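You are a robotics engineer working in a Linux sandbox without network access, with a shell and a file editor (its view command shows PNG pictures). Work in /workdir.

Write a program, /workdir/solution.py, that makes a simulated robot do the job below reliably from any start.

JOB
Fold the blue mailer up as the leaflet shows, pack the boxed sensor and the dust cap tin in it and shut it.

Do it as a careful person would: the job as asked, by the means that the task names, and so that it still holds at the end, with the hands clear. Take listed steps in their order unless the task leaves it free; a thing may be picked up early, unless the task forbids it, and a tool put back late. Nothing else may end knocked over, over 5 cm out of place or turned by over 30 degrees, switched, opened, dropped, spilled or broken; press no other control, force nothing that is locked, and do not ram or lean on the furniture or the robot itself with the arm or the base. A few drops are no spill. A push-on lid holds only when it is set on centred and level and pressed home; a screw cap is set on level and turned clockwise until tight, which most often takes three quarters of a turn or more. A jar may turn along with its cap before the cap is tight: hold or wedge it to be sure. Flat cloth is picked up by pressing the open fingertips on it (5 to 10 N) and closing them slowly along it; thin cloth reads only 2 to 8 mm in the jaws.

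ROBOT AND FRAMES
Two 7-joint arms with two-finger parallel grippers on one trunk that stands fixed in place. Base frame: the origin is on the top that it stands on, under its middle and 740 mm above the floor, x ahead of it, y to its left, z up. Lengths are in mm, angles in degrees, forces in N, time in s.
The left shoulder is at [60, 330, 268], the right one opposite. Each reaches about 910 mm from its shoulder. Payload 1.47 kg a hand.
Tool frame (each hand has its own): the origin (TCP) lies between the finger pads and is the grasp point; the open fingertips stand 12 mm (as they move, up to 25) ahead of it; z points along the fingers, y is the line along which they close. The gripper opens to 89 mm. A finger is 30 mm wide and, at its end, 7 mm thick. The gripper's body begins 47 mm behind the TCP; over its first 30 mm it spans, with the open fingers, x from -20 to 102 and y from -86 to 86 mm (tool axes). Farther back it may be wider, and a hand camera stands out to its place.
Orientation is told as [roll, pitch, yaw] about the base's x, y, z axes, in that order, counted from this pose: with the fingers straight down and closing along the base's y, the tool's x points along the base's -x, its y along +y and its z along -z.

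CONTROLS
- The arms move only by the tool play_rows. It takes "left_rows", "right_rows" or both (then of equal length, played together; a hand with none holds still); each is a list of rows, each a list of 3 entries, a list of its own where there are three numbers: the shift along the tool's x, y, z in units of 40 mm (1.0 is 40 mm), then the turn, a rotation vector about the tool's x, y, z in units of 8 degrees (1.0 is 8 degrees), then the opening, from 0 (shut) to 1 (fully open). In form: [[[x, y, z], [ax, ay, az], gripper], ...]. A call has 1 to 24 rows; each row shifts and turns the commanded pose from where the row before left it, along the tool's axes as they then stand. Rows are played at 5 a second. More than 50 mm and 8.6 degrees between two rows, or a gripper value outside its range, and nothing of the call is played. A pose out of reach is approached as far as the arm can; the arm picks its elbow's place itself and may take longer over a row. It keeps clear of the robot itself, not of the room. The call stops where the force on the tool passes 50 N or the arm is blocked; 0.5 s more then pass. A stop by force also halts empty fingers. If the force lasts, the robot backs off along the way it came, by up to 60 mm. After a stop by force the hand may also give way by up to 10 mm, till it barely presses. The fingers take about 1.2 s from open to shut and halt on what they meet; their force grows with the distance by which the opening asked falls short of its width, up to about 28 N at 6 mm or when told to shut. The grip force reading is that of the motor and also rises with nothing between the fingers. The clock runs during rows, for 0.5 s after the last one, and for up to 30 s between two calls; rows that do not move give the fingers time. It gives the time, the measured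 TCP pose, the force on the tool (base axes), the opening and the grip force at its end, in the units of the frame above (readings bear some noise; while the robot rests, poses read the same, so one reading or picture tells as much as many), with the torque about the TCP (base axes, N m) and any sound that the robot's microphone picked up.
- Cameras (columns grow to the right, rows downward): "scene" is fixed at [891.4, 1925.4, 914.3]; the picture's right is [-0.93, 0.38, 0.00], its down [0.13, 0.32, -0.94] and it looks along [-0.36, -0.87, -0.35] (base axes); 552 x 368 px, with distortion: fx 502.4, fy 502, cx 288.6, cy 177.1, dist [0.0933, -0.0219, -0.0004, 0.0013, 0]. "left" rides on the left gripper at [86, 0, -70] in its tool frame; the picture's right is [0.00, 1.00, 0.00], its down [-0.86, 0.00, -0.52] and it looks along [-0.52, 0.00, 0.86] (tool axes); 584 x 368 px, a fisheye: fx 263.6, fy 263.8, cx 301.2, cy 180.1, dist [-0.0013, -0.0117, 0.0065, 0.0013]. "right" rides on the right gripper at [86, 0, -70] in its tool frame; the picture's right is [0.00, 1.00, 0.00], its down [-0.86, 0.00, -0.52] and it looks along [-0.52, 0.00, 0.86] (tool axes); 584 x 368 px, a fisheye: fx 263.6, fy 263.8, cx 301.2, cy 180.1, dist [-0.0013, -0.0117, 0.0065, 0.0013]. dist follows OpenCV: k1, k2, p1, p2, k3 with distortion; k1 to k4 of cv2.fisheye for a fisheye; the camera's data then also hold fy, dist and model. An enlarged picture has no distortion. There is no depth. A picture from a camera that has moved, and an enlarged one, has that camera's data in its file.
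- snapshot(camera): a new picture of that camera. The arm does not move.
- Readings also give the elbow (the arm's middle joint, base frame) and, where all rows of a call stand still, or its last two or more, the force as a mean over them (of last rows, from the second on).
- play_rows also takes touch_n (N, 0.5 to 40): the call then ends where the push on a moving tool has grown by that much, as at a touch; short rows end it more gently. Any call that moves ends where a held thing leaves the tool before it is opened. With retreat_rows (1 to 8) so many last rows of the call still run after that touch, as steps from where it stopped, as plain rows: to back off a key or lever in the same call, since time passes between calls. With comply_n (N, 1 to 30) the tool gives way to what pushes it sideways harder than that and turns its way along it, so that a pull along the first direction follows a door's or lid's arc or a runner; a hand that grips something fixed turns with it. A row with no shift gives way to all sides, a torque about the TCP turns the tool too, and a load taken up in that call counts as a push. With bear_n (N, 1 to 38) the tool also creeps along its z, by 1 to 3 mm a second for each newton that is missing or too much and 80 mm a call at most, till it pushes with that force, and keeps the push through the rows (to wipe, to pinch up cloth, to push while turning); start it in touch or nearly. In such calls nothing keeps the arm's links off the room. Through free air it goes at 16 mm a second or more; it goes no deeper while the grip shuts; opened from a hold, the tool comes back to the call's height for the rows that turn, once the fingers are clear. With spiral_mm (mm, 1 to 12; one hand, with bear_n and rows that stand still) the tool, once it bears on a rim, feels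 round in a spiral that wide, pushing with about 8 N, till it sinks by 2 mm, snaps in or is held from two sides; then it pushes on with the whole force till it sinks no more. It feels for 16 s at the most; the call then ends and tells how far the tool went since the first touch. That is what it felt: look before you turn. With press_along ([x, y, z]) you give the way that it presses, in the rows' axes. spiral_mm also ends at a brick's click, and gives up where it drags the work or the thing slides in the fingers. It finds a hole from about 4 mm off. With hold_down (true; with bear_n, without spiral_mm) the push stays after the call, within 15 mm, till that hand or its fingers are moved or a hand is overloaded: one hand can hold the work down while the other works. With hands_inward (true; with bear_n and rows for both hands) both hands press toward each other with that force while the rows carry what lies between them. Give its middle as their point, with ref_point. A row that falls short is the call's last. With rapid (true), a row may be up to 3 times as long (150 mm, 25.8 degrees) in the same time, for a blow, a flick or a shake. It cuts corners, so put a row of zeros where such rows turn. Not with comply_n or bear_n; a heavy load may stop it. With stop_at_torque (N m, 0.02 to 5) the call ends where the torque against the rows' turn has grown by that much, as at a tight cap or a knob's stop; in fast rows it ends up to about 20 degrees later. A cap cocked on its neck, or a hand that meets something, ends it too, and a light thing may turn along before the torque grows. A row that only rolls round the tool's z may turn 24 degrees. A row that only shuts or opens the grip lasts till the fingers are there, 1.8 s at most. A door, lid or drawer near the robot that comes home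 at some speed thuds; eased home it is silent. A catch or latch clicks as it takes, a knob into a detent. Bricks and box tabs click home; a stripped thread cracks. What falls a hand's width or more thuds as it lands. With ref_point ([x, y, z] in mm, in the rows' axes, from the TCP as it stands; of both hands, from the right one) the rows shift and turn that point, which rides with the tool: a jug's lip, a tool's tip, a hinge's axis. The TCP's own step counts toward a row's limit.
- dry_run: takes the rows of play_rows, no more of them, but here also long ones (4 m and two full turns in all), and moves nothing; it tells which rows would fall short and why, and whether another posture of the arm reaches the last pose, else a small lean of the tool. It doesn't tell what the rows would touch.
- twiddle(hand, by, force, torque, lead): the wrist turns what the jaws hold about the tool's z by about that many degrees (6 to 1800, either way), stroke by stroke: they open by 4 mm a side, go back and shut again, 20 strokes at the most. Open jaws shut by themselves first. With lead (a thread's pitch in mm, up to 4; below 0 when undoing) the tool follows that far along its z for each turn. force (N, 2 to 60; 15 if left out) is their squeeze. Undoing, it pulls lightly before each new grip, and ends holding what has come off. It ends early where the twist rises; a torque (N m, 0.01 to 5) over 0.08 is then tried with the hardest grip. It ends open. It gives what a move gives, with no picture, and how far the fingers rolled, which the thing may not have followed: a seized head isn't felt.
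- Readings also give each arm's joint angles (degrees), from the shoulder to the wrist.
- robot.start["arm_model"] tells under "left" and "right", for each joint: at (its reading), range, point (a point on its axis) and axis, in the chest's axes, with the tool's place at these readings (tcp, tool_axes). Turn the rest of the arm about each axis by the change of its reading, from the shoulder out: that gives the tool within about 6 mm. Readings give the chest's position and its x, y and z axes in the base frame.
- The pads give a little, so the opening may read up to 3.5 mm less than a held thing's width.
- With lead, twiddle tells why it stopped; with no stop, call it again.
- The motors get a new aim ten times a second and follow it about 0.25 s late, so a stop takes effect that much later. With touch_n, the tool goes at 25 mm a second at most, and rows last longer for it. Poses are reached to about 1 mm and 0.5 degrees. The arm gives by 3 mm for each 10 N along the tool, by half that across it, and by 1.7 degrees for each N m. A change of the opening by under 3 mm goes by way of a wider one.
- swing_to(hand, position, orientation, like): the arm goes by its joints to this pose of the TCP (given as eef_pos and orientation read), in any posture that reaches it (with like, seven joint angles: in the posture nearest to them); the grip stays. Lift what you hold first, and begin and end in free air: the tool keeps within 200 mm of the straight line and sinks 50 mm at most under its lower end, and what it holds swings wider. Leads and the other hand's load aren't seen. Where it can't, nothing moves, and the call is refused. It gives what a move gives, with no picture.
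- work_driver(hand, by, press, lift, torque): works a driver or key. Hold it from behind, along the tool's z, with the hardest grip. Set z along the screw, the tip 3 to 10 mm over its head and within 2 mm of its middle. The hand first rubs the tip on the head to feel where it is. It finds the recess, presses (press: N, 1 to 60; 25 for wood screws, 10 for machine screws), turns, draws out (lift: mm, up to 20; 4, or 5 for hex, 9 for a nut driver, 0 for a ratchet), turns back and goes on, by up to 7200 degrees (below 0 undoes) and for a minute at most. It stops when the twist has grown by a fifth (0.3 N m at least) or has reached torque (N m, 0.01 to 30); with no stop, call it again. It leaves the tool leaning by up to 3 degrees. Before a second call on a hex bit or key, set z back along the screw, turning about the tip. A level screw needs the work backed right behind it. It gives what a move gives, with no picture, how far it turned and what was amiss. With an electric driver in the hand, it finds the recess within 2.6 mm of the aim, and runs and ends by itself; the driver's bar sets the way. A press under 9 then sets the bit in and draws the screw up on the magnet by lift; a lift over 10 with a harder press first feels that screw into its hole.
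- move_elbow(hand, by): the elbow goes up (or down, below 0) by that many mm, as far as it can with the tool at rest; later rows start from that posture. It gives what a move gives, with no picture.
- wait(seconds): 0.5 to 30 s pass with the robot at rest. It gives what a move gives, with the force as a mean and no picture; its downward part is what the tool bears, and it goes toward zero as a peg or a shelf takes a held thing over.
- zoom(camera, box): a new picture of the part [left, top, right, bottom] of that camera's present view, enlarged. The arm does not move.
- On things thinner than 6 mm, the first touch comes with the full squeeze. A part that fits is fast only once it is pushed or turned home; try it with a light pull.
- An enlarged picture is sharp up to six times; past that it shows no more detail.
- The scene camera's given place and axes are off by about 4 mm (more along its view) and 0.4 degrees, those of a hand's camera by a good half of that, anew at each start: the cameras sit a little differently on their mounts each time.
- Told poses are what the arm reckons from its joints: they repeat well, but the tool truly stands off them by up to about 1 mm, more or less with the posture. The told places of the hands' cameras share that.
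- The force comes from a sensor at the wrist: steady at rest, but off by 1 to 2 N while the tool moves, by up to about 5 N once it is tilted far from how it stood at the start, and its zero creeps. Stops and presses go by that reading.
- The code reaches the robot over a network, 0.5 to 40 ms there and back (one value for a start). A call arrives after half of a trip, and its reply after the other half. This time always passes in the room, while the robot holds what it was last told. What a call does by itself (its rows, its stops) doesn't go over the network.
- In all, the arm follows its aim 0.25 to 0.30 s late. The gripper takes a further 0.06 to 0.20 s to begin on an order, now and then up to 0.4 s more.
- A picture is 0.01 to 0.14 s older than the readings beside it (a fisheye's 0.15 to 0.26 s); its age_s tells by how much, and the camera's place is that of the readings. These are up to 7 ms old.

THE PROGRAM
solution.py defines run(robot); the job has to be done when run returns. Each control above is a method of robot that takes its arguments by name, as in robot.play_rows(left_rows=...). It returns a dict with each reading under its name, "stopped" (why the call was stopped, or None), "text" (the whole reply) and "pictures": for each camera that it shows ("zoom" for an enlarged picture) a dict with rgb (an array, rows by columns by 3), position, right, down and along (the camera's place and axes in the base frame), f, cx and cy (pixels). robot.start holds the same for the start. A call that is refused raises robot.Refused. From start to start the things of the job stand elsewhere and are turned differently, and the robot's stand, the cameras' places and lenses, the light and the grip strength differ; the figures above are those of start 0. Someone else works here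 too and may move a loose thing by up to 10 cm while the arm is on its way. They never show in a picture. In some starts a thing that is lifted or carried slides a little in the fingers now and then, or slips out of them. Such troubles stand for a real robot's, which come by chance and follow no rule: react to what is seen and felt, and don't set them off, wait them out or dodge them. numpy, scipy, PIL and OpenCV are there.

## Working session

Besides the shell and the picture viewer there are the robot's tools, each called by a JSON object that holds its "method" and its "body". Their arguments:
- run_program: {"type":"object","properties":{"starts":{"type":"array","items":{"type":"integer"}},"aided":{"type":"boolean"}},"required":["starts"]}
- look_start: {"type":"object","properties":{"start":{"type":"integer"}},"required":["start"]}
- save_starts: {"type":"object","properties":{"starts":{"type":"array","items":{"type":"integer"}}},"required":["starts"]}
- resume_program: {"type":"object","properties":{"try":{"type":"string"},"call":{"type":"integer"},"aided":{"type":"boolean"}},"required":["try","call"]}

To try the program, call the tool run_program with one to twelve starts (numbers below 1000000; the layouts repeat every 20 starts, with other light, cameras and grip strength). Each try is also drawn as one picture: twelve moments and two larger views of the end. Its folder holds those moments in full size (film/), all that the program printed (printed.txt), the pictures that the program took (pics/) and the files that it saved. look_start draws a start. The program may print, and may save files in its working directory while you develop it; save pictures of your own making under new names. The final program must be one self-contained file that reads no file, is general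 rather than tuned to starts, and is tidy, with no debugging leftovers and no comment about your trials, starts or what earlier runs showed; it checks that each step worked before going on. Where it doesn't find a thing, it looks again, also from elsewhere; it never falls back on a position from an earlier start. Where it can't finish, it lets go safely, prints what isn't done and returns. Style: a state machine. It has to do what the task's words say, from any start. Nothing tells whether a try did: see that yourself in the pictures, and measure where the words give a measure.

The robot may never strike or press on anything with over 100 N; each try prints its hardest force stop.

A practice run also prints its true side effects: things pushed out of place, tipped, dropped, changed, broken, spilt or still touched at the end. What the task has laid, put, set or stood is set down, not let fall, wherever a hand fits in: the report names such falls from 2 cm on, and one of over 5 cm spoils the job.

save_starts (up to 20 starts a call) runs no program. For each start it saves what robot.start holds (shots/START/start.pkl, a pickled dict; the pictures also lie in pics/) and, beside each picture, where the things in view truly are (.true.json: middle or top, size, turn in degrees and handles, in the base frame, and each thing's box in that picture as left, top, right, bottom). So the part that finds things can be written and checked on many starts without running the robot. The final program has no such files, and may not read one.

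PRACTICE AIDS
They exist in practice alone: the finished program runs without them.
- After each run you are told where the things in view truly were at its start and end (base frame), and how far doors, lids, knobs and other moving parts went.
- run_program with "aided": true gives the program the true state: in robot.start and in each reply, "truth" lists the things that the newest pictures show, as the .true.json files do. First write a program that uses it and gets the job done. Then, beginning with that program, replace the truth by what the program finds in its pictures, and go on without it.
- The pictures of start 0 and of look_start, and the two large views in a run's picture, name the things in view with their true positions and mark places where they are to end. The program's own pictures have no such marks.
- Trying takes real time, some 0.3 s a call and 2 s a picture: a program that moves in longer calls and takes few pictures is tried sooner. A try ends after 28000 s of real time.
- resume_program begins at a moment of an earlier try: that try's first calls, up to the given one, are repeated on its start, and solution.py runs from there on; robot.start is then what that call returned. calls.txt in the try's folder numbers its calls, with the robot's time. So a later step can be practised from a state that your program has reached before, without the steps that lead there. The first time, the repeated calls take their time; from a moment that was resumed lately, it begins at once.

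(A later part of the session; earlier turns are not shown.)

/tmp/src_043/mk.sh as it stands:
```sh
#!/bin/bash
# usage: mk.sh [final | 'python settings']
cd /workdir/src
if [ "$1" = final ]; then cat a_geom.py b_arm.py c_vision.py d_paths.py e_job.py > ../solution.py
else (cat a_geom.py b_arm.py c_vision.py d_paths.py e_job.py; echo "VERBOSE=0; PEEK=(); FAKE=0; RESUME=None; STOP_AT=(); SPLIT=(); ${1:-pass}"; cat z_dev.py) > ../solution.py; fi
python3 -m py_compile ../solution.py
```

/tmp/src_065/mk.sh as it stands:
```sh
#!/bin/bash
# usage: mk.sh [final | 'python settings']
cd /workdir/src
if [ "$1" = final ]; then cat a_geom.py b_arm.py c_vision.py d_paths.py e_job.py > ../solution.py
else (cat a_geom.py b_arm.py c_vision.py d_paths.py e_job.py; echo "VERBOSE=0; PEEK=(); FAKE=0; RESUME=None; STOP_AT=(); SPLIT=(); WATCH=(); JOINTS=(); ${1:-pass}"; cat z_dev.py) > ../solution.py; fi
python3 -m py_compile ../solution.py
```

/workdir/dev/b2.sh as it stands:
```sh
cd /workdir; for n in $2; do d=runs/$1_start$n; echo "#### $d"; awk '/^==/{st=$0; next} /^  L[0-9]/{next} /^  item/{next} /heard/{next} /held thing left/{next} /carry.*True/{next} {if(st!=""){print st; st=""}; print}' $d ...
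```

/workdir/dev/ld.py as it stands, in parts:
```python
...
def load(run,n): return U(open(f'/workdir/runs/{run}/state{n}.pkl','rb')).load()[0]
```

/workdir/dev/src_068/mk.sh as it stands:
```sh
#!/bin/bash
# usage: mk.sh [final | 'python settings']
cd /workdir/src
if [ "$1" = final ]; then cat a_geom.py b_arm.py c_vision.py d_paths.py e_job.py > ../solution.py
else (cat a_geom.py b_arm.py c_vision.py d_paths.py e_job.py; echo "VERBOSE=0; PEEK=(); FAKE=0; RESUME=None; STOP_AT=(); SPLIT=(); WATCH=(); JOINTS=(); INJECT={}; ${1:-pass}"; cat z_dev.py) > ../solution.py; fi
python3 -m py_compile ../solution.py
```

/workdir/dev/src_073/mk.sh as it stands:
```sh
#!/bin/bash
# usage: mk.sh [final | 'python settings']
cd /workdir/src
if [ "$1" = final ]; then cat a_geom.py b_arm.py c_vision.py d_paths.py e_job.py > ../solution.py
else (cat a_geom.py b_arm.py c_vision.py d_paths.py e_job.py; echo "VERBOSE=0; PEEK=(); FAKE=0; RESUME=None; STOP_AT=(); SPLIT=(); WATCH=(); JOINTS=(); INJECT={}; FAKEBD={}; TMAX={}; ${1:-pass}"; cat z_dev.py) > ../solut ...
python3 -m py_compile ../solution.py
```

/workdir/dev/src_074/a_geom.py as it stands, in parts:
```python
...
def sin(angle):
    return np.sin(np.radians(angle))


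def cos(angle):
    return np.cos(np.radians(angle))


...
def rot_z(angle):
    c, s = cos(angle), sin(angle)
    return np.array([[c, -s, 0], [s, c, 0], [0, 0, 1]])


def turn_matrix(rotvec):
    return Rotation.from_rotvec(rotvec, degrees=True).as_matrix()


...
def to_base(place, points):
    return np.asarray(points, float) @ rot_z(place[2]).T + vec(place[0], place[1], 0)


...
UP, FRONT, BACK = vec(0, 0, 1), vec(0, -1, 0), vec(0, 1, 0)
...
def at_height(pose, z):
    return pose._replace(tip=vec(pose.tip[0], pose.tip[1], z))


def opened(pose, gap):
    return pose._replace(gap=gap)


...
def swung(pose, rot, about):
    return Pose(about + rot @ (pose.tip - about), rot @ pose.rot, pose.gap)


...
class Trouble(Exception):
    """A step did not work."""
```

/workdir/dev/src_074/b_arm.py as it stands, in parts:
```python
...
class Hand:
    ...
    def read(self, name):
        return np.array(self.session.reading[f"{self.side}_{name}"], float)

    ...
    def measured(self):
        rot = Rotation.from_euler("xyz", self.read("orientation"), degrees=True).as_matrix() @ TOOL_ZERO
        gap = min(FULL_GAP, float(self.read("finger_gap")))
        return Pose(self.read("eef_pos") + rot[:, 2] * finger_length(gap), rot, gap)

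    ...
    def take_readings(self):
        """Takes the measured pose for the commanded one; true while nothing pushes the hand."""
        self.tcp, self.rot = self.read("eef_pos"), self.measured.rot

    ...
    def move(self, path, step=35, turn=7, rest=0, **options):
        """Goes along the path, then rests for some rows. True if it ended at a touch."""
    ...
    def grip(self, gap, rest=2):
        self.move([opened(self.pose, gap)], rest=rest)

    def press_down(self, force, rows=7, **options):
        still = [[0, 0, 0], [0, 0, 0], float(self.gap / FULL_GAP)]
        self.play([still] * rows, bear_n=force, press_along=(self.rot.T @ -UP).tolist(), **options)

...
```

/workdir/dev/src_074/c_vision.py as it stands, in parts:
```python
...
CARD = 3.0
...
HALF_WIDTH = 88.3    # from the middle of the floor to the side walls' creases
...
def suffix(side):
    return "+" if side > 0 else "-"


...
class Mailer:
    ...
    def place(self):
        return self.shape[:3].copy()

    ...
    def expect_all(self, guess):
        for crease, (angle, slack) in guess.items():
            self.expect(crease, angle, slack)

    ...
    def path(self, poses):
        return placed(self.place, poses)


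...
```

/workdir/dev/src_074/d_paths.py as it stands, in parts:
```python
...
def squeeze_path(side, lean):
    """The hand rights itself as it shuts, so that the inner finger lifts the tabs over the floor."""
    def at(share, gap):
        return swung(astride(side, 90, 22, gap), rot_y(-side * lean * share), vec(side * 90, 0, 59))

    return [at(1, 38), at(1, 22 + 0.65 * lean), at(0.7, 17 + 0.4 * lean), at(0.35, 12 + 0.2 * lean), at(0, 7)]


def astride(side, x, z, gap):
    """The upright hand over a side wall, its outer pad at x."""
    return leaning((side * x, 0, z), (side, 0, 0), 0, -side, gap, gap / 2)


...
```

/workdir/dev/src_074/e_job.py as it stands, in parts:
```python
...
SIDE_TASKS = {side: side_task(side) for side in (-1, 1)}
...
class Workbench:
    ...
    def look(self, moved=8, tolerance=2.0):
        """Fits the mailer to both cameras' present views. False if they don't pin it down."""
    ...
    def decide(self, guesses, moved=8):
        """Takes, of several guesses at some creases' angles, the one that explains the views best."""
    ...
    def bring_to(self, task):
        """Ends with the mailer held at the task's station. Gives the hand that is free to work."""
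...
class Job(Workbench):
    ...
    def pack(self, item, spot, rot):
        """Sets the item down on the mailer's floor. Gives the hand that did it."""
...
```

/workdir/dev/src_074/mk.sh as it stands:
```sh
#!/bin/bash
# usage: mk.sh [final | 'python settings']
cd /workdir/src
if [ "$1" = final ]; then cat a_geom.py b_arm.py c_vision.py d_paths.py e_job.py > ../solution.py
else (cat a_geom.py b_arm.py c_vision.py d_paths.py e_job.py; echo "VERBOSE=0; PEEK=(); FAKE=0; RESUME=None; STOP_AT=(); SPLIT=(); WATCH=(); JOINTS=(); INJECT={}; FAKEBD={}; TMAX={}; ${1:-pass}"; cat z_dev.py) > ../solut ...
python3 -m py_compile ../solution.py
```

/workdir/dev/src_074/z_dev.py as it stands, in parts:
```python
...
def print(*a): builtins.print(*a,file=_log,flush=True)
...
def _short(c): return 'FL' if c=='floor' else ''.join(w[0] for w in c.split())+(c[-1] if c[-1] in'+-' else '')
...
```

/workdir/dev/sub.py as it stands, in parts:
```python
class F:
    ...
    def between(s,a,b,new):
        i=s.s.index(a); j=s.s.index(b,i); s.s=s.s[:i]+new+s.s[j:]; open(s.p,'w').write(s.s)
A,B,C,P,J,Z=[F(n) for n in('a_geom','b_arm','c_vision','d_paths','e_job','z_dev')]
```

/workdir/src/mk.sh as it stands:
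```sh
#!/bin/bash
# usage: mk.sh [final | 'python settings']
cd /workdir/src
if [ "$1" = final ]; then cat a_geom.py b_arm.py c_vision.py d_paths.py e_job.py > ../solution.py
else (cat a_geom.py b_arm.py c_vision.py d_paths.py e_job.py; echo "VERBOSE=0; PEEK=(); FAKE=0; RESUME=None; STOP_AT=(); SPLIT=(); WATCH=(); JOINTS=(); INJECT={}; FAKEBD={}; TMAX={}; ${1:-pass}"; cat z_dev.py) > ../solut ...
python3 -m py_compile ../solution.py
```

```bash
cd /workdir; sh dev/b2.sh 074 "50 70 79 99 90 59 74 53" 150 | grep -v 'seek_station\|shove \|look_ahead\|^== ' | cut -c1-190 | head -70
```

```text
#### runs/074_start50
Could not raise the back wall: the mailer is not seen as it should be.
 REACH 1098.3 fold_ears/bring_to/pinch/go/stand_back/travel/travel ['right: row 4 (row 4: the arm would meet the other arm; short by 8.0 mm and 0.0 de
 REACH 1099.2 fold_ears/bring_to/pinch/go/stand_back/travel/travel ['right: row 1 (row 1: the arm would meet the other arm; short by 39.0 mm and 0.0 d
 refused swing_to right [ 290. -480. 365.] [-34. -39. 0. 128. 0. 91. -13.]
 REACH 1100.1 ears/bring_to/pinch/go/stand_back/travel/travel/take_posture ['right: row 1 (row 1: the arm would meet the other arm; short by 25.0 mm a
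 REACH 1102.6 ears/bring_to/pinch/go/stand_back/travel/travel/take_posture ['right: row 9 (row 9: joint 1, 7 at its end (1 is at the shoulder); short 
 REACH 1103.4 ears/bring_to/pinch/go/stand_back/travel/travel/take_posture ['right: row 1 (row 1: joint 1, 7 at its end (1 is at the shoulder); short 
 carry ('right', (-55, -1), np.False_)
Could not pack the tin: the front wall is not between the fingers.
 r t1378.2 F[ -7. -10. 42.] gap51.9 pack_tin/pack/leave_at/bring_to/pinch
 r t1380.2 F[-4. -8. 38.] gap49.6 pack_tin/pack/leave_at/bring_to/pinch
Could not pack the tin: the front wall is not between the fingers.
 REACH 1639.9 fold_tuck ['right: row 3 (row 3: joint 1, 2 at its end (1 is at the shoulder); short by 11.0 mm and 0.0 degrees)'] [([ 175., -116., -89.
 REACH 1641.1 fold_tuck ['right: row 3 (row 3: joint 1, 2 at its end (1 is at the shoulder); short by 4.0 mm and 0.0 degrees)'] [([ 175., -115., -89.,
 REACH 1642.4 fold_tuck ['right: row 1 (row 1: joint 1, 2 at its end (1 is at the shoulder); short by 4.0 mm and 3.0 degrees)'] [([ 175., -116., -89.,
 REACH 1643.8 fold_tuck ['right: row 4 (row 4: joint 1, 2 at its end (1 is at the shoulder); short by 5.0 mm and 6.0 degrees)'] [([ 175., -116., -89.,
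 REACH 1644.8 fold_wing/approach/go/travel/travel ['right: row 2 (row 2: the arm would meet the other arm; short by 10.0 mm and 0.0 degrees)'] [([ 175
 REACH 1646.1 fold_wing/approach/go/travel/travel ['right: row 1 (row 1: the arm would meet the other arm; short by 32.0 mm and 0.0 degrees)'] [([ 174
end t 1762.0 real 3784
#### runs/074_start70
Could not set the front wall: the mailer is not seen as it should be.
Could not set the front wall: the mailer is not seen as it should be.
Could not set the front wall: the mailer is not seen as it should be.
Could not set the front wall: the mailer is not seen as it should be.
Not done: set the front wall, raise the back wall, fold the left ears, lock the left wall, fold the right ears, lock the right wall, pack the sensor, 
end t 755.6 real 1372
#### runs/074_start79
Could not raise the front wall: the left hand cannot reach its work.
 REACH 576.3 raise_back/travel/travel ['right: row 1 (row 1: the arm would meet the other arm; short by 20.0 mm and 0.0 degrees)'] [([ 66., 33., 4., 7
The mailer is folded, packed and shut.
end t 1398.2 real 3035
#### runs/074_start99
 refused swing_to left [144. 38. 142.] [ 71. -22. 4. 153. -1. 54. 69.]
 REACH 347.1 raise_front/travel/travel/take_posture ['left: row 13 (row 13: the arm would meet the other arm; short by 23.0 mm and 1.0 degrees)'] [([ 
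 REACH 347.9 raise_front/travel/travel ['left: row 1 (row 1: the arm would meet the other arm; short by 47.0 mm and 1.0 degrees)'] [([ 44., -38., -10.
Could not raise the front wall: the left hand did not get to its work.
 REACH 350.7 withdraw ['right: row 2 (row 2: the arm would meet the other arm; short by 23.0 mm and 0.0 degrees)'] [([ 30., 72., 60., 75., -24., 82., 
Could not lock the left wall: the side wall's tabs do not hold.
Could not lock the left wall: the side wall's tabs do not hold.
Could not lock the left wall: the side wall's tabs do not hold.
The mailer is folded, packed and shut.
end t 1679.5 real 3731
#### runs/074_start90
Could not set the front wall: the mailer is not seen as it should be.
Could not set the front wall: the mailer is not seen as it should be.
Could not set the front wall: the mailer is not seen as it should be.
Could not raise the back wall: the lid slid off the finger.
 REACH 1147.9 fold_ears/bring_to/pinch/go/stand_back/travel/travel ['right: row 4 (row 4: the arm would meet the other arm; short by 11.0 mm and 0.0 d
 REACH 1148.8 fold_ears/bring_to/pinch/go/stand_back/travel/travel ['right: row 1 (row 1: the arm would meet the other arm; short by 40.0 mm and 0.0 d
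Could not check the flaps: the right hand has no way round the leaflet.
Could not check the flaps: the right hand has no way round the leaflet.
Could not check the flaps: the right hand has no way round the leaflet.
The mailer is folded, packed and shut.
end t 1764.0 real 3579
#### runs/074_start59
 l t396.8 F[-7. -2. 32.] gap0.0 raise_front/bear
The mailer is folded, packed and shut.
end t 1409.2 real 3114
#### runs/074_start74
 STOP 434.1 stopped in row 1 (left hand): the force on the tool passed its limit a lock_side/raise_side/move_hold
Could not lock the left wall: the left hand was stopped: stopped in row 1 (left hand): the force on the tool passed its limit at 50 N (the readings ar
The mailer is folded, packed and shut.
end t 918.4 real 1918
#### runs/074_start53
 STOP 110.5 stopped in row 3 (left hand): the force on the tool passed its limit a raise_front/slide_blank/slide_toward/drag
 l t243.1 F[-1. 13. 31.] gap0.0 raise_back/bear
Could not shut the lid: the mailer is not seen as it should be.
Could not shut the lid: the mailer has been moved.
Could not shut the lid: the right hand cannot reach its work.
```

```bash
cd /workdir; python3 - <<'E'
import pickle,re,glob
class U(pickle.Unpickler):
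    def find_class(s,m,n):
        try: return super().find_class(m,n)
        except Exception: return lambda *a: a
import math
for r in ('074_start44','074_start53','074_start50','074_start79','074_start99','074_start40','073_start19','068_start54'):
  last={}
  for i in range(15,110):
    try: T=U(open(f'runs/{r}/look{i}.pkl','rb')).load()[-1]
    except Exception as e: continue
    for s in('left','right'):
        try: v=tuple(T[s+n]['now'] for n in(' outer wall',' wall top',' inner wall'))
        except KeyError: continue
        if v[0]>20 and (s not in last or max(abs(a-b) for a,b in zip(v,last[s]))>1.5):
            a=[math.radians(x) for x in (v[0],v[0]+v[1],sum(v))]
            x=61.1*math.cos(a[0])+6.8*math.cos(a[1])+61*math.cos(a[2]); z=61.1*math.sin(a[0])+6.8*math.sin(a[1])+61*math.sin(a[2])
            print(r[4:],i,s,v,'foot %.1f %.1f'%(x,z),{k[:12]:T[k]['now'] for k in('back wall','front wall',s+' back ear',s+' front ear') if k in T}.values()); last[s]=v
E
sed -n 208,223p runs/074_start44/calls.txt | tr '\n' ';'; echo; sed -n 226,238p runs/074_start53/calls.txt | tr '\n' ';'; awk '/== set the front/{p=1} p' runs/074_start70/log.txt | head -12 | cut -c1-170
```

```text
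start44 22 left (89.8, 69.6, 108.2) foot -8.7 2.5 dict_values([85.9, 89.9, 89.5])
start44 28 left (89.6, 69.7, 106.5) foot -10.4 2.7 dict_values([89.9, 89.4, 89.5])
start44 29 right (89.5, 87.5, 91.8) foot -7.5 0.5 dict_values([89.6, 89.4, 89.5])
start44 30 left (51.5, 53.2, 62.2) foot -23.1 68.2 dict_values([83.7, 89.6, 84.7, 89.4])
start44 32 left (48.8, 52.3, 64.5) foot -20.1 67.8 dict_values([84.1, 89.6, 81.1, 89.4])
start44 45 left (49.1, 55.4, 64.4) foot -21.6 64.5 dict_values([90.9, 87.0, 89.3])
start44 62 left (48.7, 48.2, 71.7) foot -20.3 64.7 dict_values([88.8, 90.2, 85.1, 93.3])
start53 24 left (89.5, 87.9, 91.5) foot -7.4 0.4 dict_values([84.9, 90.1, 89.4, 89.5])
start53 31 right (89.8, 69.7, 107.7) foot -9.1 2.6 dict_values([90.1])
start53 47 right (51.7, 55.0, 63.6) foot -24.2 64.7 dict_values([90.1, 89.1, 89.4])
start53 73 right (51.7, 46.4, 71.3) foot -23.0 65.9 dict_values([86.4, 89.9])
start50 68 left (89.8, 69.5, 109.0) foot -8.0 2.5 dict_values([85.8, 89.7, 89.5])
start50 76 left (89.7, 69.7, 107.4) foot -9.5 2.6 dict_values([85.5, 89.8, 89.5, 89.5])
start50 78 left (89.6, 70.0, 105.7) foot -10.9 2.7 dict_values([89.8, 89.5, 89.5])
start50 82 left (88.4, 71.3, 88.6) foot -27.2 6.8 dict_values([83.2, 89.9, 89.2, 89.4])
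start50 83 left (51.4, 53.2, 61.8) foot -22.9 68.7 dict_values([89.8, 85.3, 89.4])
start50 83 right (89.6, 83.6, 95.6) foot -7.6 0.9 dict_values([89.8, 89.5])
start50 89 left (48.0, 52.8, 65.0) foot -19.5 67.0 dict_values([83.6, 89.8, 80.6, 89.4])
start50 93 left (50.9, 44.9, 64.8) foot -19.7 74.4 dict_values([91.0, 90.0, 87.2, 89.4])
start50 97 left (48.0, 51.1, 63.9) foot -18.5 70.0 dict_values([90.9, 91.3, 87.0, 91.0])
start50 99 left (45.8, 48.4, 64.5) foot -14.7 72.7 dict_values([83.0, 90.7, 86.7, 91.0])
start79 46 left (89.8, 69.6, 108.6) foot -8.3 2.5 dict_values([84.2, 89.9, 89.5, 89.5])
start79 52 left (88.6, 66.2, 92.7) foot -28.0 7.6 dict_values([89.9, 89.2, 89.4])
start79 53 left (88.4, 68.4, 90.3) foot -28.3 7.6 dict_values([83.2, 90.0, 89.2, 89.4])
start79 53 right (89.6, 82.2, 97.0) foot -7.6 1.1 dict_values([83.2, 90.0, 89.5])
start79 55 left (51.4, 51.8, 63.4) foot -22.8 68.5 dict_values([83.2, 90.0, 83.9, 89.4])
start79 61 left (47.1, 50.7, 64.7) foot -17.5 69.8 dict_values([83.6, 90.0, 80.6, 89.4])
start79 98 left (42.1, 52.5, 64.8) foot -12.3 69.2 dict_values([88.3, 83.7, 89.3])
start99 67 left (89.6, 80.1, 99.1) foot -7.5 1.3 dict_values([82.7, 89.6, 89.4, 89.5])
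start99 71 right (89.5, 86.6, 92.7) foot -7.5 0.6 dict_values([83.6, 90.4, 89.5])
start40 22 left (89.5, 93.2, 86.2) foot -7.4 -0.2 dict_values([85.9, 89.9, 89.4, 89.5])
start40 29 right (89.5, 91.3, 88.0) foot -7.5 0.0 dict_values([90.1, 89.5, 89.5])
start19 47 left (89.5, 90.3, 89.1) foot -7.4 0.1 dict_values([84.2, 89.9, 89.4, 89.5])
start19 57 right (89.5, 90.5, 88.8) foot -7.5 0.1 dict_values([90.0, 89.5, 89.5])
start54 36 left (89.5, 92.1, 87.2) foot -7.5 -0.1 dict_values([86.1, 90.2, 89.4, 89.5])
start54 47 right (89.6, 92.9, 86.4) foot -7.5 -0.2 dict_values([89.9, 89.5, 89.5])
208 356.1 s play_rows;209 357.5 s play_rows;210 358.8 s play_rows;211 360.7 s play_rows;212 362.9 s play_rows;213 365.3 s play_rows;214 366.2 s play_rows;215 367.8 s play_rows;216 368.6 s play_rows;217 370.7 s play_rows;218 371.5 s play_rows;219 372.3 s play_rows;220 374.4 s play_rows;221 375.2 s play_rows;222 376.2 s play_rows;223 377.2 s wait;
226 378.0 s play_rows;227 379.4 s play_rows;228 381.4 s play_rows;229 383.3 s play_rows;230 385.2 s play_rows;231 387.4 s play_rows;232 389.4 s play_rows;233 390.4 s play_rows;234 392.0 s play_rows;235 392.8 s play_rows;236 394.9 s play_rows;237 395.7 s play_rows;238 396.7 s play_rows;== set the front wall call463 t658.8 real1201
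    seek_station ('set', [280.0, 280.0, 345.0], 'left', (40, 1))
  L33 t667 [247. 309. 364.] err[ 1.1 -0.1 -0.4] ag0.72 o117137 d0.4 
  L34 t684 [248. 310. 364.] err[ 1.8  0.4 -0.4] ag0.97 o36160 d0.8 
  L35 t693 [279. 283. 346.] err[1.1 1.  0.1] ag0.71 o75193 d1.0 f90/89
Could not set the front wall: the mailer is not seen as it should be.
== set the front wall call486 t696.6 real1262
  L36 t698 [288. 309. 346.] err[ 2.4  2.  -0.2] ag0.90 o46978 d0.4 f51/50
  L37 t704 [287. 309. 346.] err[ 1.6  1.1 -0.1] ag0.96 o37420 d0.7 
  L38 t713 [279. 282. 346.] err[0.7 1.  0.7] ag0.84 o75590 d0.9 f89/90
Could not set the front wall: the mailer is not seen as it should be.
== set the front wall call504 t716.6 real1298
```

```bash
cd /workdir; python3 - <<'E'
exec(open('/workdir/dev/sub.py').read())
J("""        clicked = self.seat_tabs(hand, side)
        self.mailer.expect_all(locked)
        if not clicked:
            self.decide([flat, sprung, locked])
        if self.mailer["outer" + sign] < 82:
            raise Trouble("the side wall's tabs do not hold")
""","""        self.seat_tabs(hand, side)
        if not self.tabs_home(side):
            self.decide([flat, sprung, locked])
            self.mailer.expect_all(sprung if self.mailer["outer" + sign] > 70 else {})
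            raise Trouble("the side wall's tabs did not click home")
        self.mailer.expect_all(locked)
""")
J("""        hand, sign = self.bring_to(SIDE_TASKS[side]), suffix(side)
        flat, sprung""","""        hand, sign = self.bring_to(SIDE_TASKS[side]), suffix(side)
        self.clicks_before.setdefault(side, self.session.clicks)
        flat, sprung""")
J("self.items, self.stations = {}, {}","self.items, self.stations, self.clicks_before = {}, {}, {}")
J.between("    def seat_tabs(","    def pack(",'''    def tabs_home(self, side):
        """Only the clicks tell: a wall whose tabs stand beside their slots looks the same for a while."""
        return self.session.clicks - self.clicks_before[side] >= 2

    def seat_tabs(self, hand, side):
        """Squeezes the two halves of the wall together and presses on its top."""
        for lean in (8, 12, 16):
            for pose in self.mailer.path(squeeze_path(side, lean)):
                hand.move([pose], step=3, turn=1.5, rest=2)
            if hand.measured.gap < 13:
                hand.press_down(15, rows=8)
                self.rock_wall(hand, side)
                break
        hand.grip(36, rest=1)
        hand.move([at_height(hand.pose, 80)])
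        top = self.mailer.path([astride(side, 79, 80, 0)])[0]
        hand.move([top], rest=2)
        for force in (18, 28):
            hand.move([at_height(top, 68)])
            hand.press_down(force, rows=8)
            hand.move([at_height(top, 90)])
            hand.take_readings()
            if self.tabs_home(side):
                break
        hand.move([at_height(top, 130)])

    def rock_wall(self, hand, side):
        """Leans the squeezed wall out and back; that lifts tabs that have stuck short of their slots."""
        crease = to_base(self.mailer.place, (side * HALF_WIDTH, 0, CARD / 2))
        axis, squeezed = rot_z(self.mailer.place[2]) @ BACK * side, hand.pose
        for out, back in ((6, 2), (11, 3)):
            if not self.tabs_home(side):
                for angle in (out, back):
                    hand.move([swung(squeezed, turn_matrix(axis * angle), crease)], step=3, turn=1.5, rest=2)
                hand.press_down(15, rows=8)

''')
J("""            if self.look(moved):
                return
        raise Trouble("the mailer is not seen as it should be")
""","""            if self.look(moved):
                return
        if not self.look(moved):
            raise Trouble("the mailer is not seen as it should be")
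""")
Z("job.__dict__.setdefault('stations',{});","job.__dict__.setdefault('stations',{}); job.__dict__.setdefault('clicks_before',{});")
Z("' '.join(f\"{_short(c)}{a:.0f}\" for c,a in ch.items()))","' '.join(f\"{_short(c)}{a:.1f}\" for c,a in ch.items()))")
Z("if abs(a-last.get(c,0))>1.5}","if abs(a-last.get(c,0))>0.4}")
E
src/mk.sh 'TRIES=2; RESUME=[("074_start44",195)]; PEEK=("seat_tabs","rock_wall"); STOP_AT=("fold the right ears",)'
```

```text
(no output)
```

{"method": "resume_program", "body": {"try": "074_start44", "call": 195, "aided": true}}

```text
start 44: the program ran to its end; ended at 386 s after 48 calls; force stops 0; side effects: mailer front is still touched; picture: runs/075_start44/film.png
truly, at the start (base frame, mm): blue mailer middle [285.0, 76.0, 2.0], turned 58.0 degrees; boxed sensor middle [101.0, -189.0, 10.0], turned 11.0 degrees; blue mailer inside top [281.0, 78.0, 3.0], turned 58.0 degrees; dust cap tin middle [199.0, -334.0, 9.0], turned -92.0 degrees; blue mailer right front ear middle [412.0, 125.0, 2.0], turned to -0.0 degrees (shut 90.0, open 0.0); blue mailer front wall middle [356.0, 32.0, 2.0], turned to 0.0 degrees (shut 90.0, open 0.0); blue mailer right outer wall middle [347.0, 177.0, 2.0], turned to -0.0 degrees (shut 90.0, open 0.0); blue mailer right wall top middle [365.0, 206.0, 2.0], turned to 0.0 degrees (shut 90.0, open 0.0); blue mailer left front ear middle [298.0, -60.0, 2.0], turned to -0.0 degrees (shut 90.0, open 0.0); blue mailer right inner wall middle [382.0, 234.0, 2.0], turned to 0.0 degrees (shut 90.0, open 0.0); blue mailer left outer wall middle [222.0, -26.0, 2.0], turned to -0.0 degrees (shut 90.0, open 0.0); blue mailer right back ear middle [271.0, 211.0, 2.0], turned to 0.0 degrees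 (shut 90.0, open 0.0); blue mailer back wall middle [213.0, 120.0, 2.0], turned to -0.0 degrees (shut 90.0, open 0.0); blue mailer left wall top middle [204.0, -54.0, 2.0], turned to 0.0 degrees (shut 90.0, open 0.0); blue mailer left inner wall middle [187.0, -83.0, 2.0], turned to 0.0 degrees (shut 90.0, open 0.0); blue mailer left back ear middle [157.0, 27.0, 2.0], turned to 0.0 degrees (shut 90.0, open 0.0)
truly, at the end (base frame, mm): blue mailer middle [259.0, 28.0, 2.0], turned 110.0 degrees; boxed sensor middle [296.0, -277.0, 10.0], turned 90.0 degrees; blue mailer inside top [255.0, 27.0, 3.0], turned 110.0 degrees; dust cap tin middle [291.0, -372.0, 9.0], turned -91.0 degrees; blue mailer right front ear middle [275.0, 149.0, 31.0], turned to -5.9 degrees (shut 90.0, open 0.0); blue mailer front wall middle [309.0, 47.0, 32.0], turned to 89.6 degrees (shut 90.0, open 0.0); blue mailer left lid wing middle [236.0, -86.0, 115.0], turned to 1.4 degrees (shut 90.0, open 0.0); blue mailer left wall top middle [288.0, -52.0, 62.0], turned to 93.0 degrees (shut 90.0, open 0.0); blue mailer right outer wall middle [218.0, 140.0, 2.0], turned to 0.6 degrees (shut 90.0, open 0.0); blue mailer lid middle [202.0, 8.0, 114.0], turned to 0.7 degrees (shut 90.0, open 0.0); blue mailer tuck flap middle [198.0, 6.0, 193.0], turned to 1.2 degrees (shut 90.0, open 0.0); blue mailer left inner wall middle [287.0, -48.0, 32.0], turned to 86.4 degrees (shut 90.0, open 0.0); blue mailer left outer wall middle [289.0, -55.0, 32.0], turned to 89.5 degrees (shut 90.0, open 0.0); blue mailer right wall top middle [207.0, 172.0, 2.0], turned to 1.2 degrees (shut 90.0, open 0.0); blue mailer back wall middle [207.0, 9.0, 32.0], turned to 86.0 degrees (shut 90.0, open 0.0); blue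 mailer left back ear middle [258.0, -63.0, 32.0], turned to 89.4 degrees (shut 90.0, open 0.0)
truly, parts that move: blue mailer right front ear turns from 90 (shut) to 0 (open) degrees: -0 at the start, -17.5 to -0 on the way, -5.9 at the end; blue mailer front wall turns from 90 (shut) to 0 (open) degrees: 0 at the start, 0 to 144.3 on the way, 89.6 at the end; blue mailer right outer wall turns from 90 (shut) to 0 (open) degrees: -0 at the start, -0 to 4.1 on the way, 0.6 at the end; blue mailer right wall top turns from 90 (shut) to 0 (open) degrees: 0 at the start, -0.6 to 1.5 on the way, 1.2 at the end; blue mailer left front ear turns from 90 (shut) to 0 (open) degrees: -0 at the start, -17.5 to 163 on the way, 89.5 at the end; blue mailer right inner wall turns from 90 (shut) to 0 (open) degrees: 0 at the start, 0 to 0.7 on the way, 0.4 at the end; blue mailer left outer wall turns from 90 (shut) to 0 (open) degrees: -0 at the start, -0 to 90.4 on the way, 89.5 at the end; blue mailer right back ear turns from 90 (shut) to 0 (open) degrees: 0 at the start, -27.8 to 0.1 on the way, -13 at the end
```

```bash
cd /workdir; d=$(ls -dt runs/* | head -1); echo $d; cut -c1-200 $d/log.txt
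```

```text
runs/075_start44
== lock the left wall call195 t329.8 real442
   <move([pose], step=3, turn=1.5 F[-0.  1.  3.] O[-1.  0.  2.] g37 z20> t355 [259.  28. 110.] f89.6 b85.9 l0.8 fe+-5.9 o+0.7 t+1.2 fe-92.4 be-90.1 o-89.8 t-98.1 i-54.9 w-1.4
   <move([pose], step=3, turn=1.5 F[ 3. -1.  1.] O[-3.  1.  0.] g30 z22> t356 [259.  27. 110.] be-89.6 i-61.2
   <move([pose], step=3, turn=1.5 F[ 4. -1.  3.] O[-4.  0. -1.] g24 z22> t358 [260.  27. 110.] fe-90.0 o-90.3 t-84.6 i-79.6
   <move([pose], step=3, turn=1.5 F[ 4. -1.  3.] O[-5.  1. -1.] g19 z23> t359  be-90.0 t-76.9 i-91.1
   <move([pose], step=3, turn=1.5 F[ 4. -1.  0.] O[-4.  1. -0.] g11 z23> t361 [259.  27. 110.] fe-89.5 be-89.5 o-89.8 t-69.4 i-108.7
   <press_down(15, rows=8) F[ 1.  2. 13.] O[-1. -2.  0.] g10 z17> t364 [259.  28. 110.] i-109.4
   <move([swung(squeezed, turn_ma F[ 9. -3.  3.] O[-8.  2.  0.] g12 z16> t365 [259.  26. 110.] 
   <move([swung(squeezed, turn_ma F[ 3.  2. 12.] O[-6.  0. -1.] g10 z16> t367 [259.  27. 110.] 
   <press_down(15, rows=8) F[ 3.  2. 13.] O[-6.  1. -1.] g10 z13> t369  be+-13.0
   <move([swung(squeezed, turn_ma F[13. -5. -3.] O[-13.   5.   2.] g16 z15> t372 [258.  23. 110.] t-70.8
   <move([swung(squeezed, turn_ma F[ 7. -3. -1.] O[-6.  2.  1.] g11 z14> t374 [258.  26. 110.] t-71.9 i-108.2
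    heard 376.5  click, click
   <press_down(15, rows=8) F[ 3.  1. 13.] O[-5.  2. -1.] g11 z4> t376  t-81.2 i-99.2
   <move([at_height(hand.pose, 80 F[ 0. -1. -0.] O[-0.  0.  1.] g36 z77> t380 [259.  28. 110.] i-98.0
   <move([top], rest=2) F[ 0. -1.  0.] O[-0.  0.  1.] g0 z77> t382  
   <move([at_height(top, 68)]) F[ 1. -0.  0.] O[-0.  0.  1.] g0 z65> t382  
   <press_down(force, rows=8) F[-0.  6. 17.] O[-0. -1.  1.] g0 z62> t385  fe-90.0 be-90.0 o-90.4 t-94.1 i-86.3
   <move([at_height(top, 90)]) F[ 0. -1.  1.] O[-1.  0.  1.] g0 z85> t385  fe-89.5 be-89.4 o-89.5 t-93.0
   <move([at_height(top, 130)]) F[ 0. -1.  0.] O[-1. -0.  1.] g0 z130> t386  t1.2
== fold the right ears call243 t386.4 real600
end t 386.4 real 600
```

```bash
cd /workdir; python3 - <<'E'
exec(open('/workdir/dev/sub.py').read())
J.between("    def rock_wall(","    def pack(",'''    def rock_wall(self, hand, side):
        """Squeezes harder, and then rocks the wall outward, for tabs that have stuck short of their slots."""
        crease = to_base(self.mailer.place, (side * HALF_WIDTH, 0, CARD / 2))
        axis, squeezed = rot_z(self.mailer.place[2]) @ BACK * side, opened(hand.pose, 0)
        for angles in ((0,), (11, 3), (14, 3)):
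            if not self.tabs_home(side):
                for angle in angles:
                    hand.move([swung(squeezed, turn_matrix(axis * angle), crease)], step=3, turn=1.5, rest=3)
                hand.press_down(15, rows=8)

''')
Z("if abs(a-last.get(c,0))>0.4}","if abs(a-last.get(c,0))>0.05 and c[:3] in('out','top','inn') and c[-1]=='-'}")
E
src/mk.sh 'TRIES=1; RESUME=[("074_start44",195)]; PEEK=("rock_wall",); STOP_AT=("fold the right ears",)'
```

```text
(no output)
```

{"method": "resume_program", "body": {"try": "074_start44", "call": 195, "aided": true}}

```text
start 44: the program ran to its end; ended at 384 s after 34 calls; force stops 0; side effects: mailer front is still touched; picture: runs/076_start44/film.png
truly, at the start (base frame, mm): blue mailer middle [285.0, 76.0, 2.0], turned 58.0 degrees; boxed sensor middle [101.0, -189.0, 10.0], turned 11.0 degrees; blue mailer inside top [281.0, 78.0, 3.0], turned 58.0 degrees; dust cap tin middle [199.0, -334.0, 9.0], turned -92.0 degrees; blue mailer right front ear middle [412.0, 125.0, 2.0], turned to -0.0 degrees (shut 90.0, open 0.0); blue mailer front wall middle [356.0, 32.0, 2.0], turned to 0.0 degrees (shut 90.0, open 0.0); blue mailer right outer wall middle [347.0, 177.0, 2.0], turned to -0.0 degrees (shut 90.0, open 0.0); blue mailer right wall top middle [365.0, 206.0, 2.0], turned to 0.0 degrees (shut 90.0, open 0.0); blue mailer left front ear middle [298.0, -60.0, 2.0], turned to -0.0 degrees (shut 90.0, open 0.0); blue mailer right inner wall middle [382.0, 234.0, 2.0], turned to 0.0 degrees (shut 90.0, open 0.0); blue mailer left outer wall middle [222.0, -26.0, 2.0], turned to -0.0 degrees (shut 90.0, open 0.0); blue mailer right back ear middle [271.0, 211.0, 2.0], turned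 to 0.0 degrees (shut 90.0, open 0.0); blue mailer back wall middle [213.0, 120.0, 2.0], turned to -0.0 degrees (shut 90.0, open 0.0); blue mailer left wall top middle [204.0, -54.0, 2.0], turned to 0.0 degrees (shut 90.0, open 0.0); blue mailer left inner wall middle [187.0, -83.0, 2.0], turned to 0.0 degrees (shut 90.0, open 0.0); blue mailer left back ear middle [157.0, 27.0, 2.0], turned to 0.0 degrees (shut 90.0, open 0.0)
truly, at the end (base frame, mm): blue mailer middle [259.0, 28.0, 2.0], turned 110.0 degrees; boxed sensor middle [296.0, -277.0, 10.0], turned 90.0 degrees; blue mailer inside top [255.0, 27.0, 3.0], turned 110.0 degrees; dust cap tin middle [291.0, -372.0, 9.0], turned -91.0 degrees; blue mailer right front ear middle [274.0, 149.0, 31.0], turned to -5.9 degrees (shut 90.0, open 0.0); blue mailer front wall middle [309.0, 46.0, 32.0], turned to 89.6 degrees (shut 90.0, open 0.0); blue mailer left lid wing middle [237.0, -86.0, 115.0], turned to 1.3 degrees (shut 90.0, open 0.0); blue mailer left wall top middle [288.0, -52.0, 62.0], turned to 92.8 degrees (shut 90.0, open 0.0); blue mailer right outer wall middle [218.0, 140.0, 2.0], turned to 0.7 degrees (shut 90.0, open 0.0); blue mailer lid middle [202.0, 7.0, 115.0], turned to 0.8 degrees (shut 90.0, open 0.0); blue mailer tuck flap middle [198.0, 5.0, 193.0], turned to 1.2 degrees (shut 90.0, open 0.0); blue mailer left inner wall middle [287.0, -48.0, 32.0], turned to 86.5 degrees (shut 90.0, open 0.0); blue mailer left outer wall middle [289.0, -55.0, 32.0], turned to 89.5 degrees (shut 90.0, open 0.0); blue mailer right wall top middle [206.0, 172.0, 3.0], turned to 1.2 degrees (shut 90.0, open 0.0); blue mailer back wall middle [207.0, 9.0, 32.0], turned to 86.0 degrees (shut 90.0, open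 0.0); blue mailer left back ear middle [258.0, -63.0, 32.0], turned to 89.4 degrees (shut 90.0, open 0.0)
truly, parts that move: blue mailer right front ear turns from 90 (shut) to 0 (open) degrees: -0 at the start, -5.9 to -0 on the way, -5.9 at the end; blue mailer front wall turns from 90 (shut) to 0 (open) degrees: 0 at the start, 0 to 90.7 on the way, 89.6 at the end; blue mailer right outer wall turns from 90 (shut) to 0 (open) degrees: -0 at the start, -0 to 3.9 on the way, 0.7 at the end; blue mailer right wall top turns from 90 (shut) to 0 (open) degrees: 0 at the start, -0.4 to 1.5 on the way, 1.2 at the end; blue mailer left front ear turns from 90 (shut) to 0 (open) degrees: -0 at the start, -0 to 94.4 on the way, 89.5 at the end; blue mailer right inner wall turns from 90 (shut) to 0 (open) degrees: 0 at the start, 0 to 1.2 on the way, 1.2 at the end; blue mailer left outer wall turns from 90 (shut) to 0 (open) degrees: -0 at the start, -0 to 90.5 on the way, 89.5 at the end; blue mailer right back ear turns from 90 (shut) to 0 (open) degrees: 0 at the start, -13 to 0 on the way, -13 at the end
```

```bash
cd /workdir; d=$(ls -dt runs/* | head -1); echo $d; cut -c1-200 $d/log.txt; awk '/== lock the left/{p=1} /== fold the right ears/{p=0} p' runs/074_start99/log.txt | cut -c1-170; awk '/== check the flaps/{p=1} /== shut/{p=0} p' runs/074_start90/log.txt | cut -c1-170
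```

```text
runs/076_start44
== lock the left wall call195 t329.8 real1
   <move([swung(squeezed, turn_ma F[ 2. -2.  7.] O[-3. -0. -1.] g10 z16> t365 [259.  28. 110.] o-90.0 t-71.4 i-108.7
   <press_down(15, rows=8) F[ 1.  0. 12.] O[-1. -0. -0.] g10 z15> t367  t-73.4 i-106.8
   <move([swung(squeezed, turn_ma F[13. -5.  1.] O[-12.   4.   3.] g15 z15> t370 [259.  24. 110.] tilt1 o-89.8 t-71.8 i-108.3
    heard 372.3  click, click
   <move([swung(squeezed, turn_ma F[ 7. -3.  0.] O[-7.  1.  2.] g10 z14> t372 [259.  27. 110.] tilt1 o-89.6 t-80.7 i-99.7
   <press_down(15, rows=8) F[ 1.  6. 22.] O[-4.  1.  3.] g10 z13> t374 [258.  27. 110.] tilt1 t-81.0 i-99.4
== fold the right ears call229 t383.5 real178
end t 383.5 real 178
== lock the left wall call502 t810.8 real1688
  L49 t859 [240.  80. 243.] err[-1.5 -0.2  0.4] ag0.45 o118041 d0.3 b88/85 fe-90/89 t-0/44 i-0/64
  L50 t859 [240.  80. 243.] err[-1.5 -0.2  0.4] ag0.69 o127203 d0.3 o-50 t-53/44 i-57/64
  L51 t859 [240.  81. 243.] err[-1.8 -0.2  0.4] ag0.56 o120461 d0.4 o-90 t-91/44 i-88/64
Could not lock the left wall: the side wall's tabs do not hold.
== lock the left wall call536 t868.8 real1849
  L52 t870 [239.  80. 244.] err[-0.6 -0.   0.5] ag0.79 o90778 d0.5 f82/87 o-51 t-53/44 i-56/64
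  L53 t885 [240.  80. 243.] err[-1.5  0.7  0.5] ag0.78 o69587 d0.4 f87/87 t-60
  L54 t893 [240.  80. 243.] err[-1.6 -0.3  0.1] ag0.79 o82676 d0.4 f90/90
    carry ('right', (55, 1), np.True_)
  L55 t940 [240.  80. 243.] err[-1.2 -1.2  0.2] ag0.44 o118747 d0.3 o-3 t-0/44 i-0/65 w-0/20
  L56 t940 [240.  80. 243.] err[-1.2 -1.2  0.2] ag0.72 o128187 d0.3 o-50 t-53/44 i-57/65
  L57 t940 [240.  80. 243.] err[-1.3 -1.5  0.4] ag0.54 o121226 d0.3 o-90 t-91/44 i-88/65
Could not lock the left wall: the side wall's tabs do not hold.
== lock the left wall call586 t947.8 real2048
  L58 t949 [241.  79. 243.] err[-0.8 -0.7  0.3] ag0.73 o92210 d0.5 f80/87 fe+-8/-8 o-52 t-54/44 i-56/65
  L59 t965 [242.  79. 243.] err[-1.3  0.4  0. ] ag0.74 o69581 d0.4 f96/87 t-61
  L60 t975 [239.  79. 243.] err[-1.4  0.6  0.1] ag0.69 o82497 d0.5 f91/90 b86/82 fe+-3/-8
    carry ('right', (55, 1), np.True_)
  L61 t1021 [238.  80. 243.] err[-0.5 -0.1  0.4] ag0.44 o117948 d0.3 o-3 t--0/44 i--0/65 w-0/37
  L62 t1021 [238.  80. 243.] err[-0.6 -0.1  0.3] ag0.71 o127254 d0.2 o-50 t-53/44 i-57/65
  L63 t1021 [238.  80. 243.] err[-0.6 -0.1  0.3] ag0.53 o120283 d0.3 o-90 t-91/44 i-88/65
Could not lock the left wall: the side wall's tabs do not hold.
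== lock the left wall call636 t1029.0 real2213
  L64 t1030 [238.  79. 243.] err[-0.4  0.1  0.5] ag0.72 o93117 d0.4 f81/87 fe+-8/-8 o-52 t-54/44 i-56/65
  L65 t1049 [239.  79. 243.] err[-0.6  0.9  0.3] ag0.74 o70372 d0.4 f87/87 o-64 t-59
  L66 t1057 [240.  80. 243.] err[-1.3 -0.4  0.3] ag0.64 o81342 d0.4 f90/90
    carry ('right', (55, 1), np.True_)
    heard 1095.7  click, click
== check the flaps call975 t1608.4 real3320
Could not check the flaps: the right hand has no way round the leaflet.
== check the flaps call978 t1613.0 real3330
    seek_station ('shut', [265.0, 260.0, 120.0], 'left', (0, 1))
  L111 t1620 [340. 384.  90.] err[1.5 1.2 0.3] ag0.81 o47875 d0.6 t54/54 o-86/90 w-89/96
Could not check the flaps: the right hand has no way round the leaflet.
== check the flaps call983 t1623.7 real3348
  L112 t1625 [339. 384.  90.] err[1.5 1.8 0.2] ag0.81 o26471 d0.7 w+102/97
Could not check the flaps: the right hand has no way round the leaflet.
== check the flaps call988 t1628.7 real3356
  L113 t1630 [338. 385.  90.] err[1.5 3.1 0.2] ag0.88 o17754 d0.7 
  L114 t1642 [339. 382.  91.] err[-0.9  2.5  0.5] ag0.90 o16413 d0.6 w+98/97 w-96/96
  L115 t1654 [338. 380.  90.] err[-3.1  1.8  0.1] tilt4 ag0.81 o43456 d0.7 l-3/-0 t52/85
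  L116 t1664 [267. 262. 120.] err[-0.5 -0.6  0. ] tilt1 ag0.87 o51394 d1.1 
  L117 t1670 [265. 263. 120.] err[ 2.4  1.2 -0.2] tilt1 ag0.91 o59410 d0.5 t67
    carry ('left', (0, 1), np.True_)
  L118 t1683 [267. 260. 120.] err[-1.5  0.5  0. ] ag0.96 o16274 d0.6 t67/68 w+96/94
```

```bash
cd /workdir; grep -n "TRIES" src/*.py; wc -l src/*.py; cat src/mk.sh
```

```text
src/e_job.py:1107:TRIES = 4
src/e_job.py:1114:        if entries[state] > TRIES:
   167 src/a_geom.py
   370 src/b_arm.py
   375 src/c_vision.py
   349 src/d_paths.py
  1129 src/e_job.py
    24 src/x1.py
   133 src/z_dev.py
  2547 total
#!/bin/bash
# usage: mk.sh [final | 'python settings']
cd /workdir/src
if [ "$1" = final ]; then cat a_geom.py b_arm.py c_vision.py d_paths.py e_job.py > ../solution.py
else (cat a_geom.py b_arm.py c_vision.py d_paths.py e_job.py; echo "VERBOSE=0; PEEK=(); FAKE=0; RESUME=None; STOP_AT=(); SPLIT=(); WATCH=(); JOINTS=(); INJECT={}; FAKEBD={}; TMAX={}; ${1:-pass}"; cat z_dev.py) > ../solution.py; fi
python3 -m py_compile ../solution.py
```

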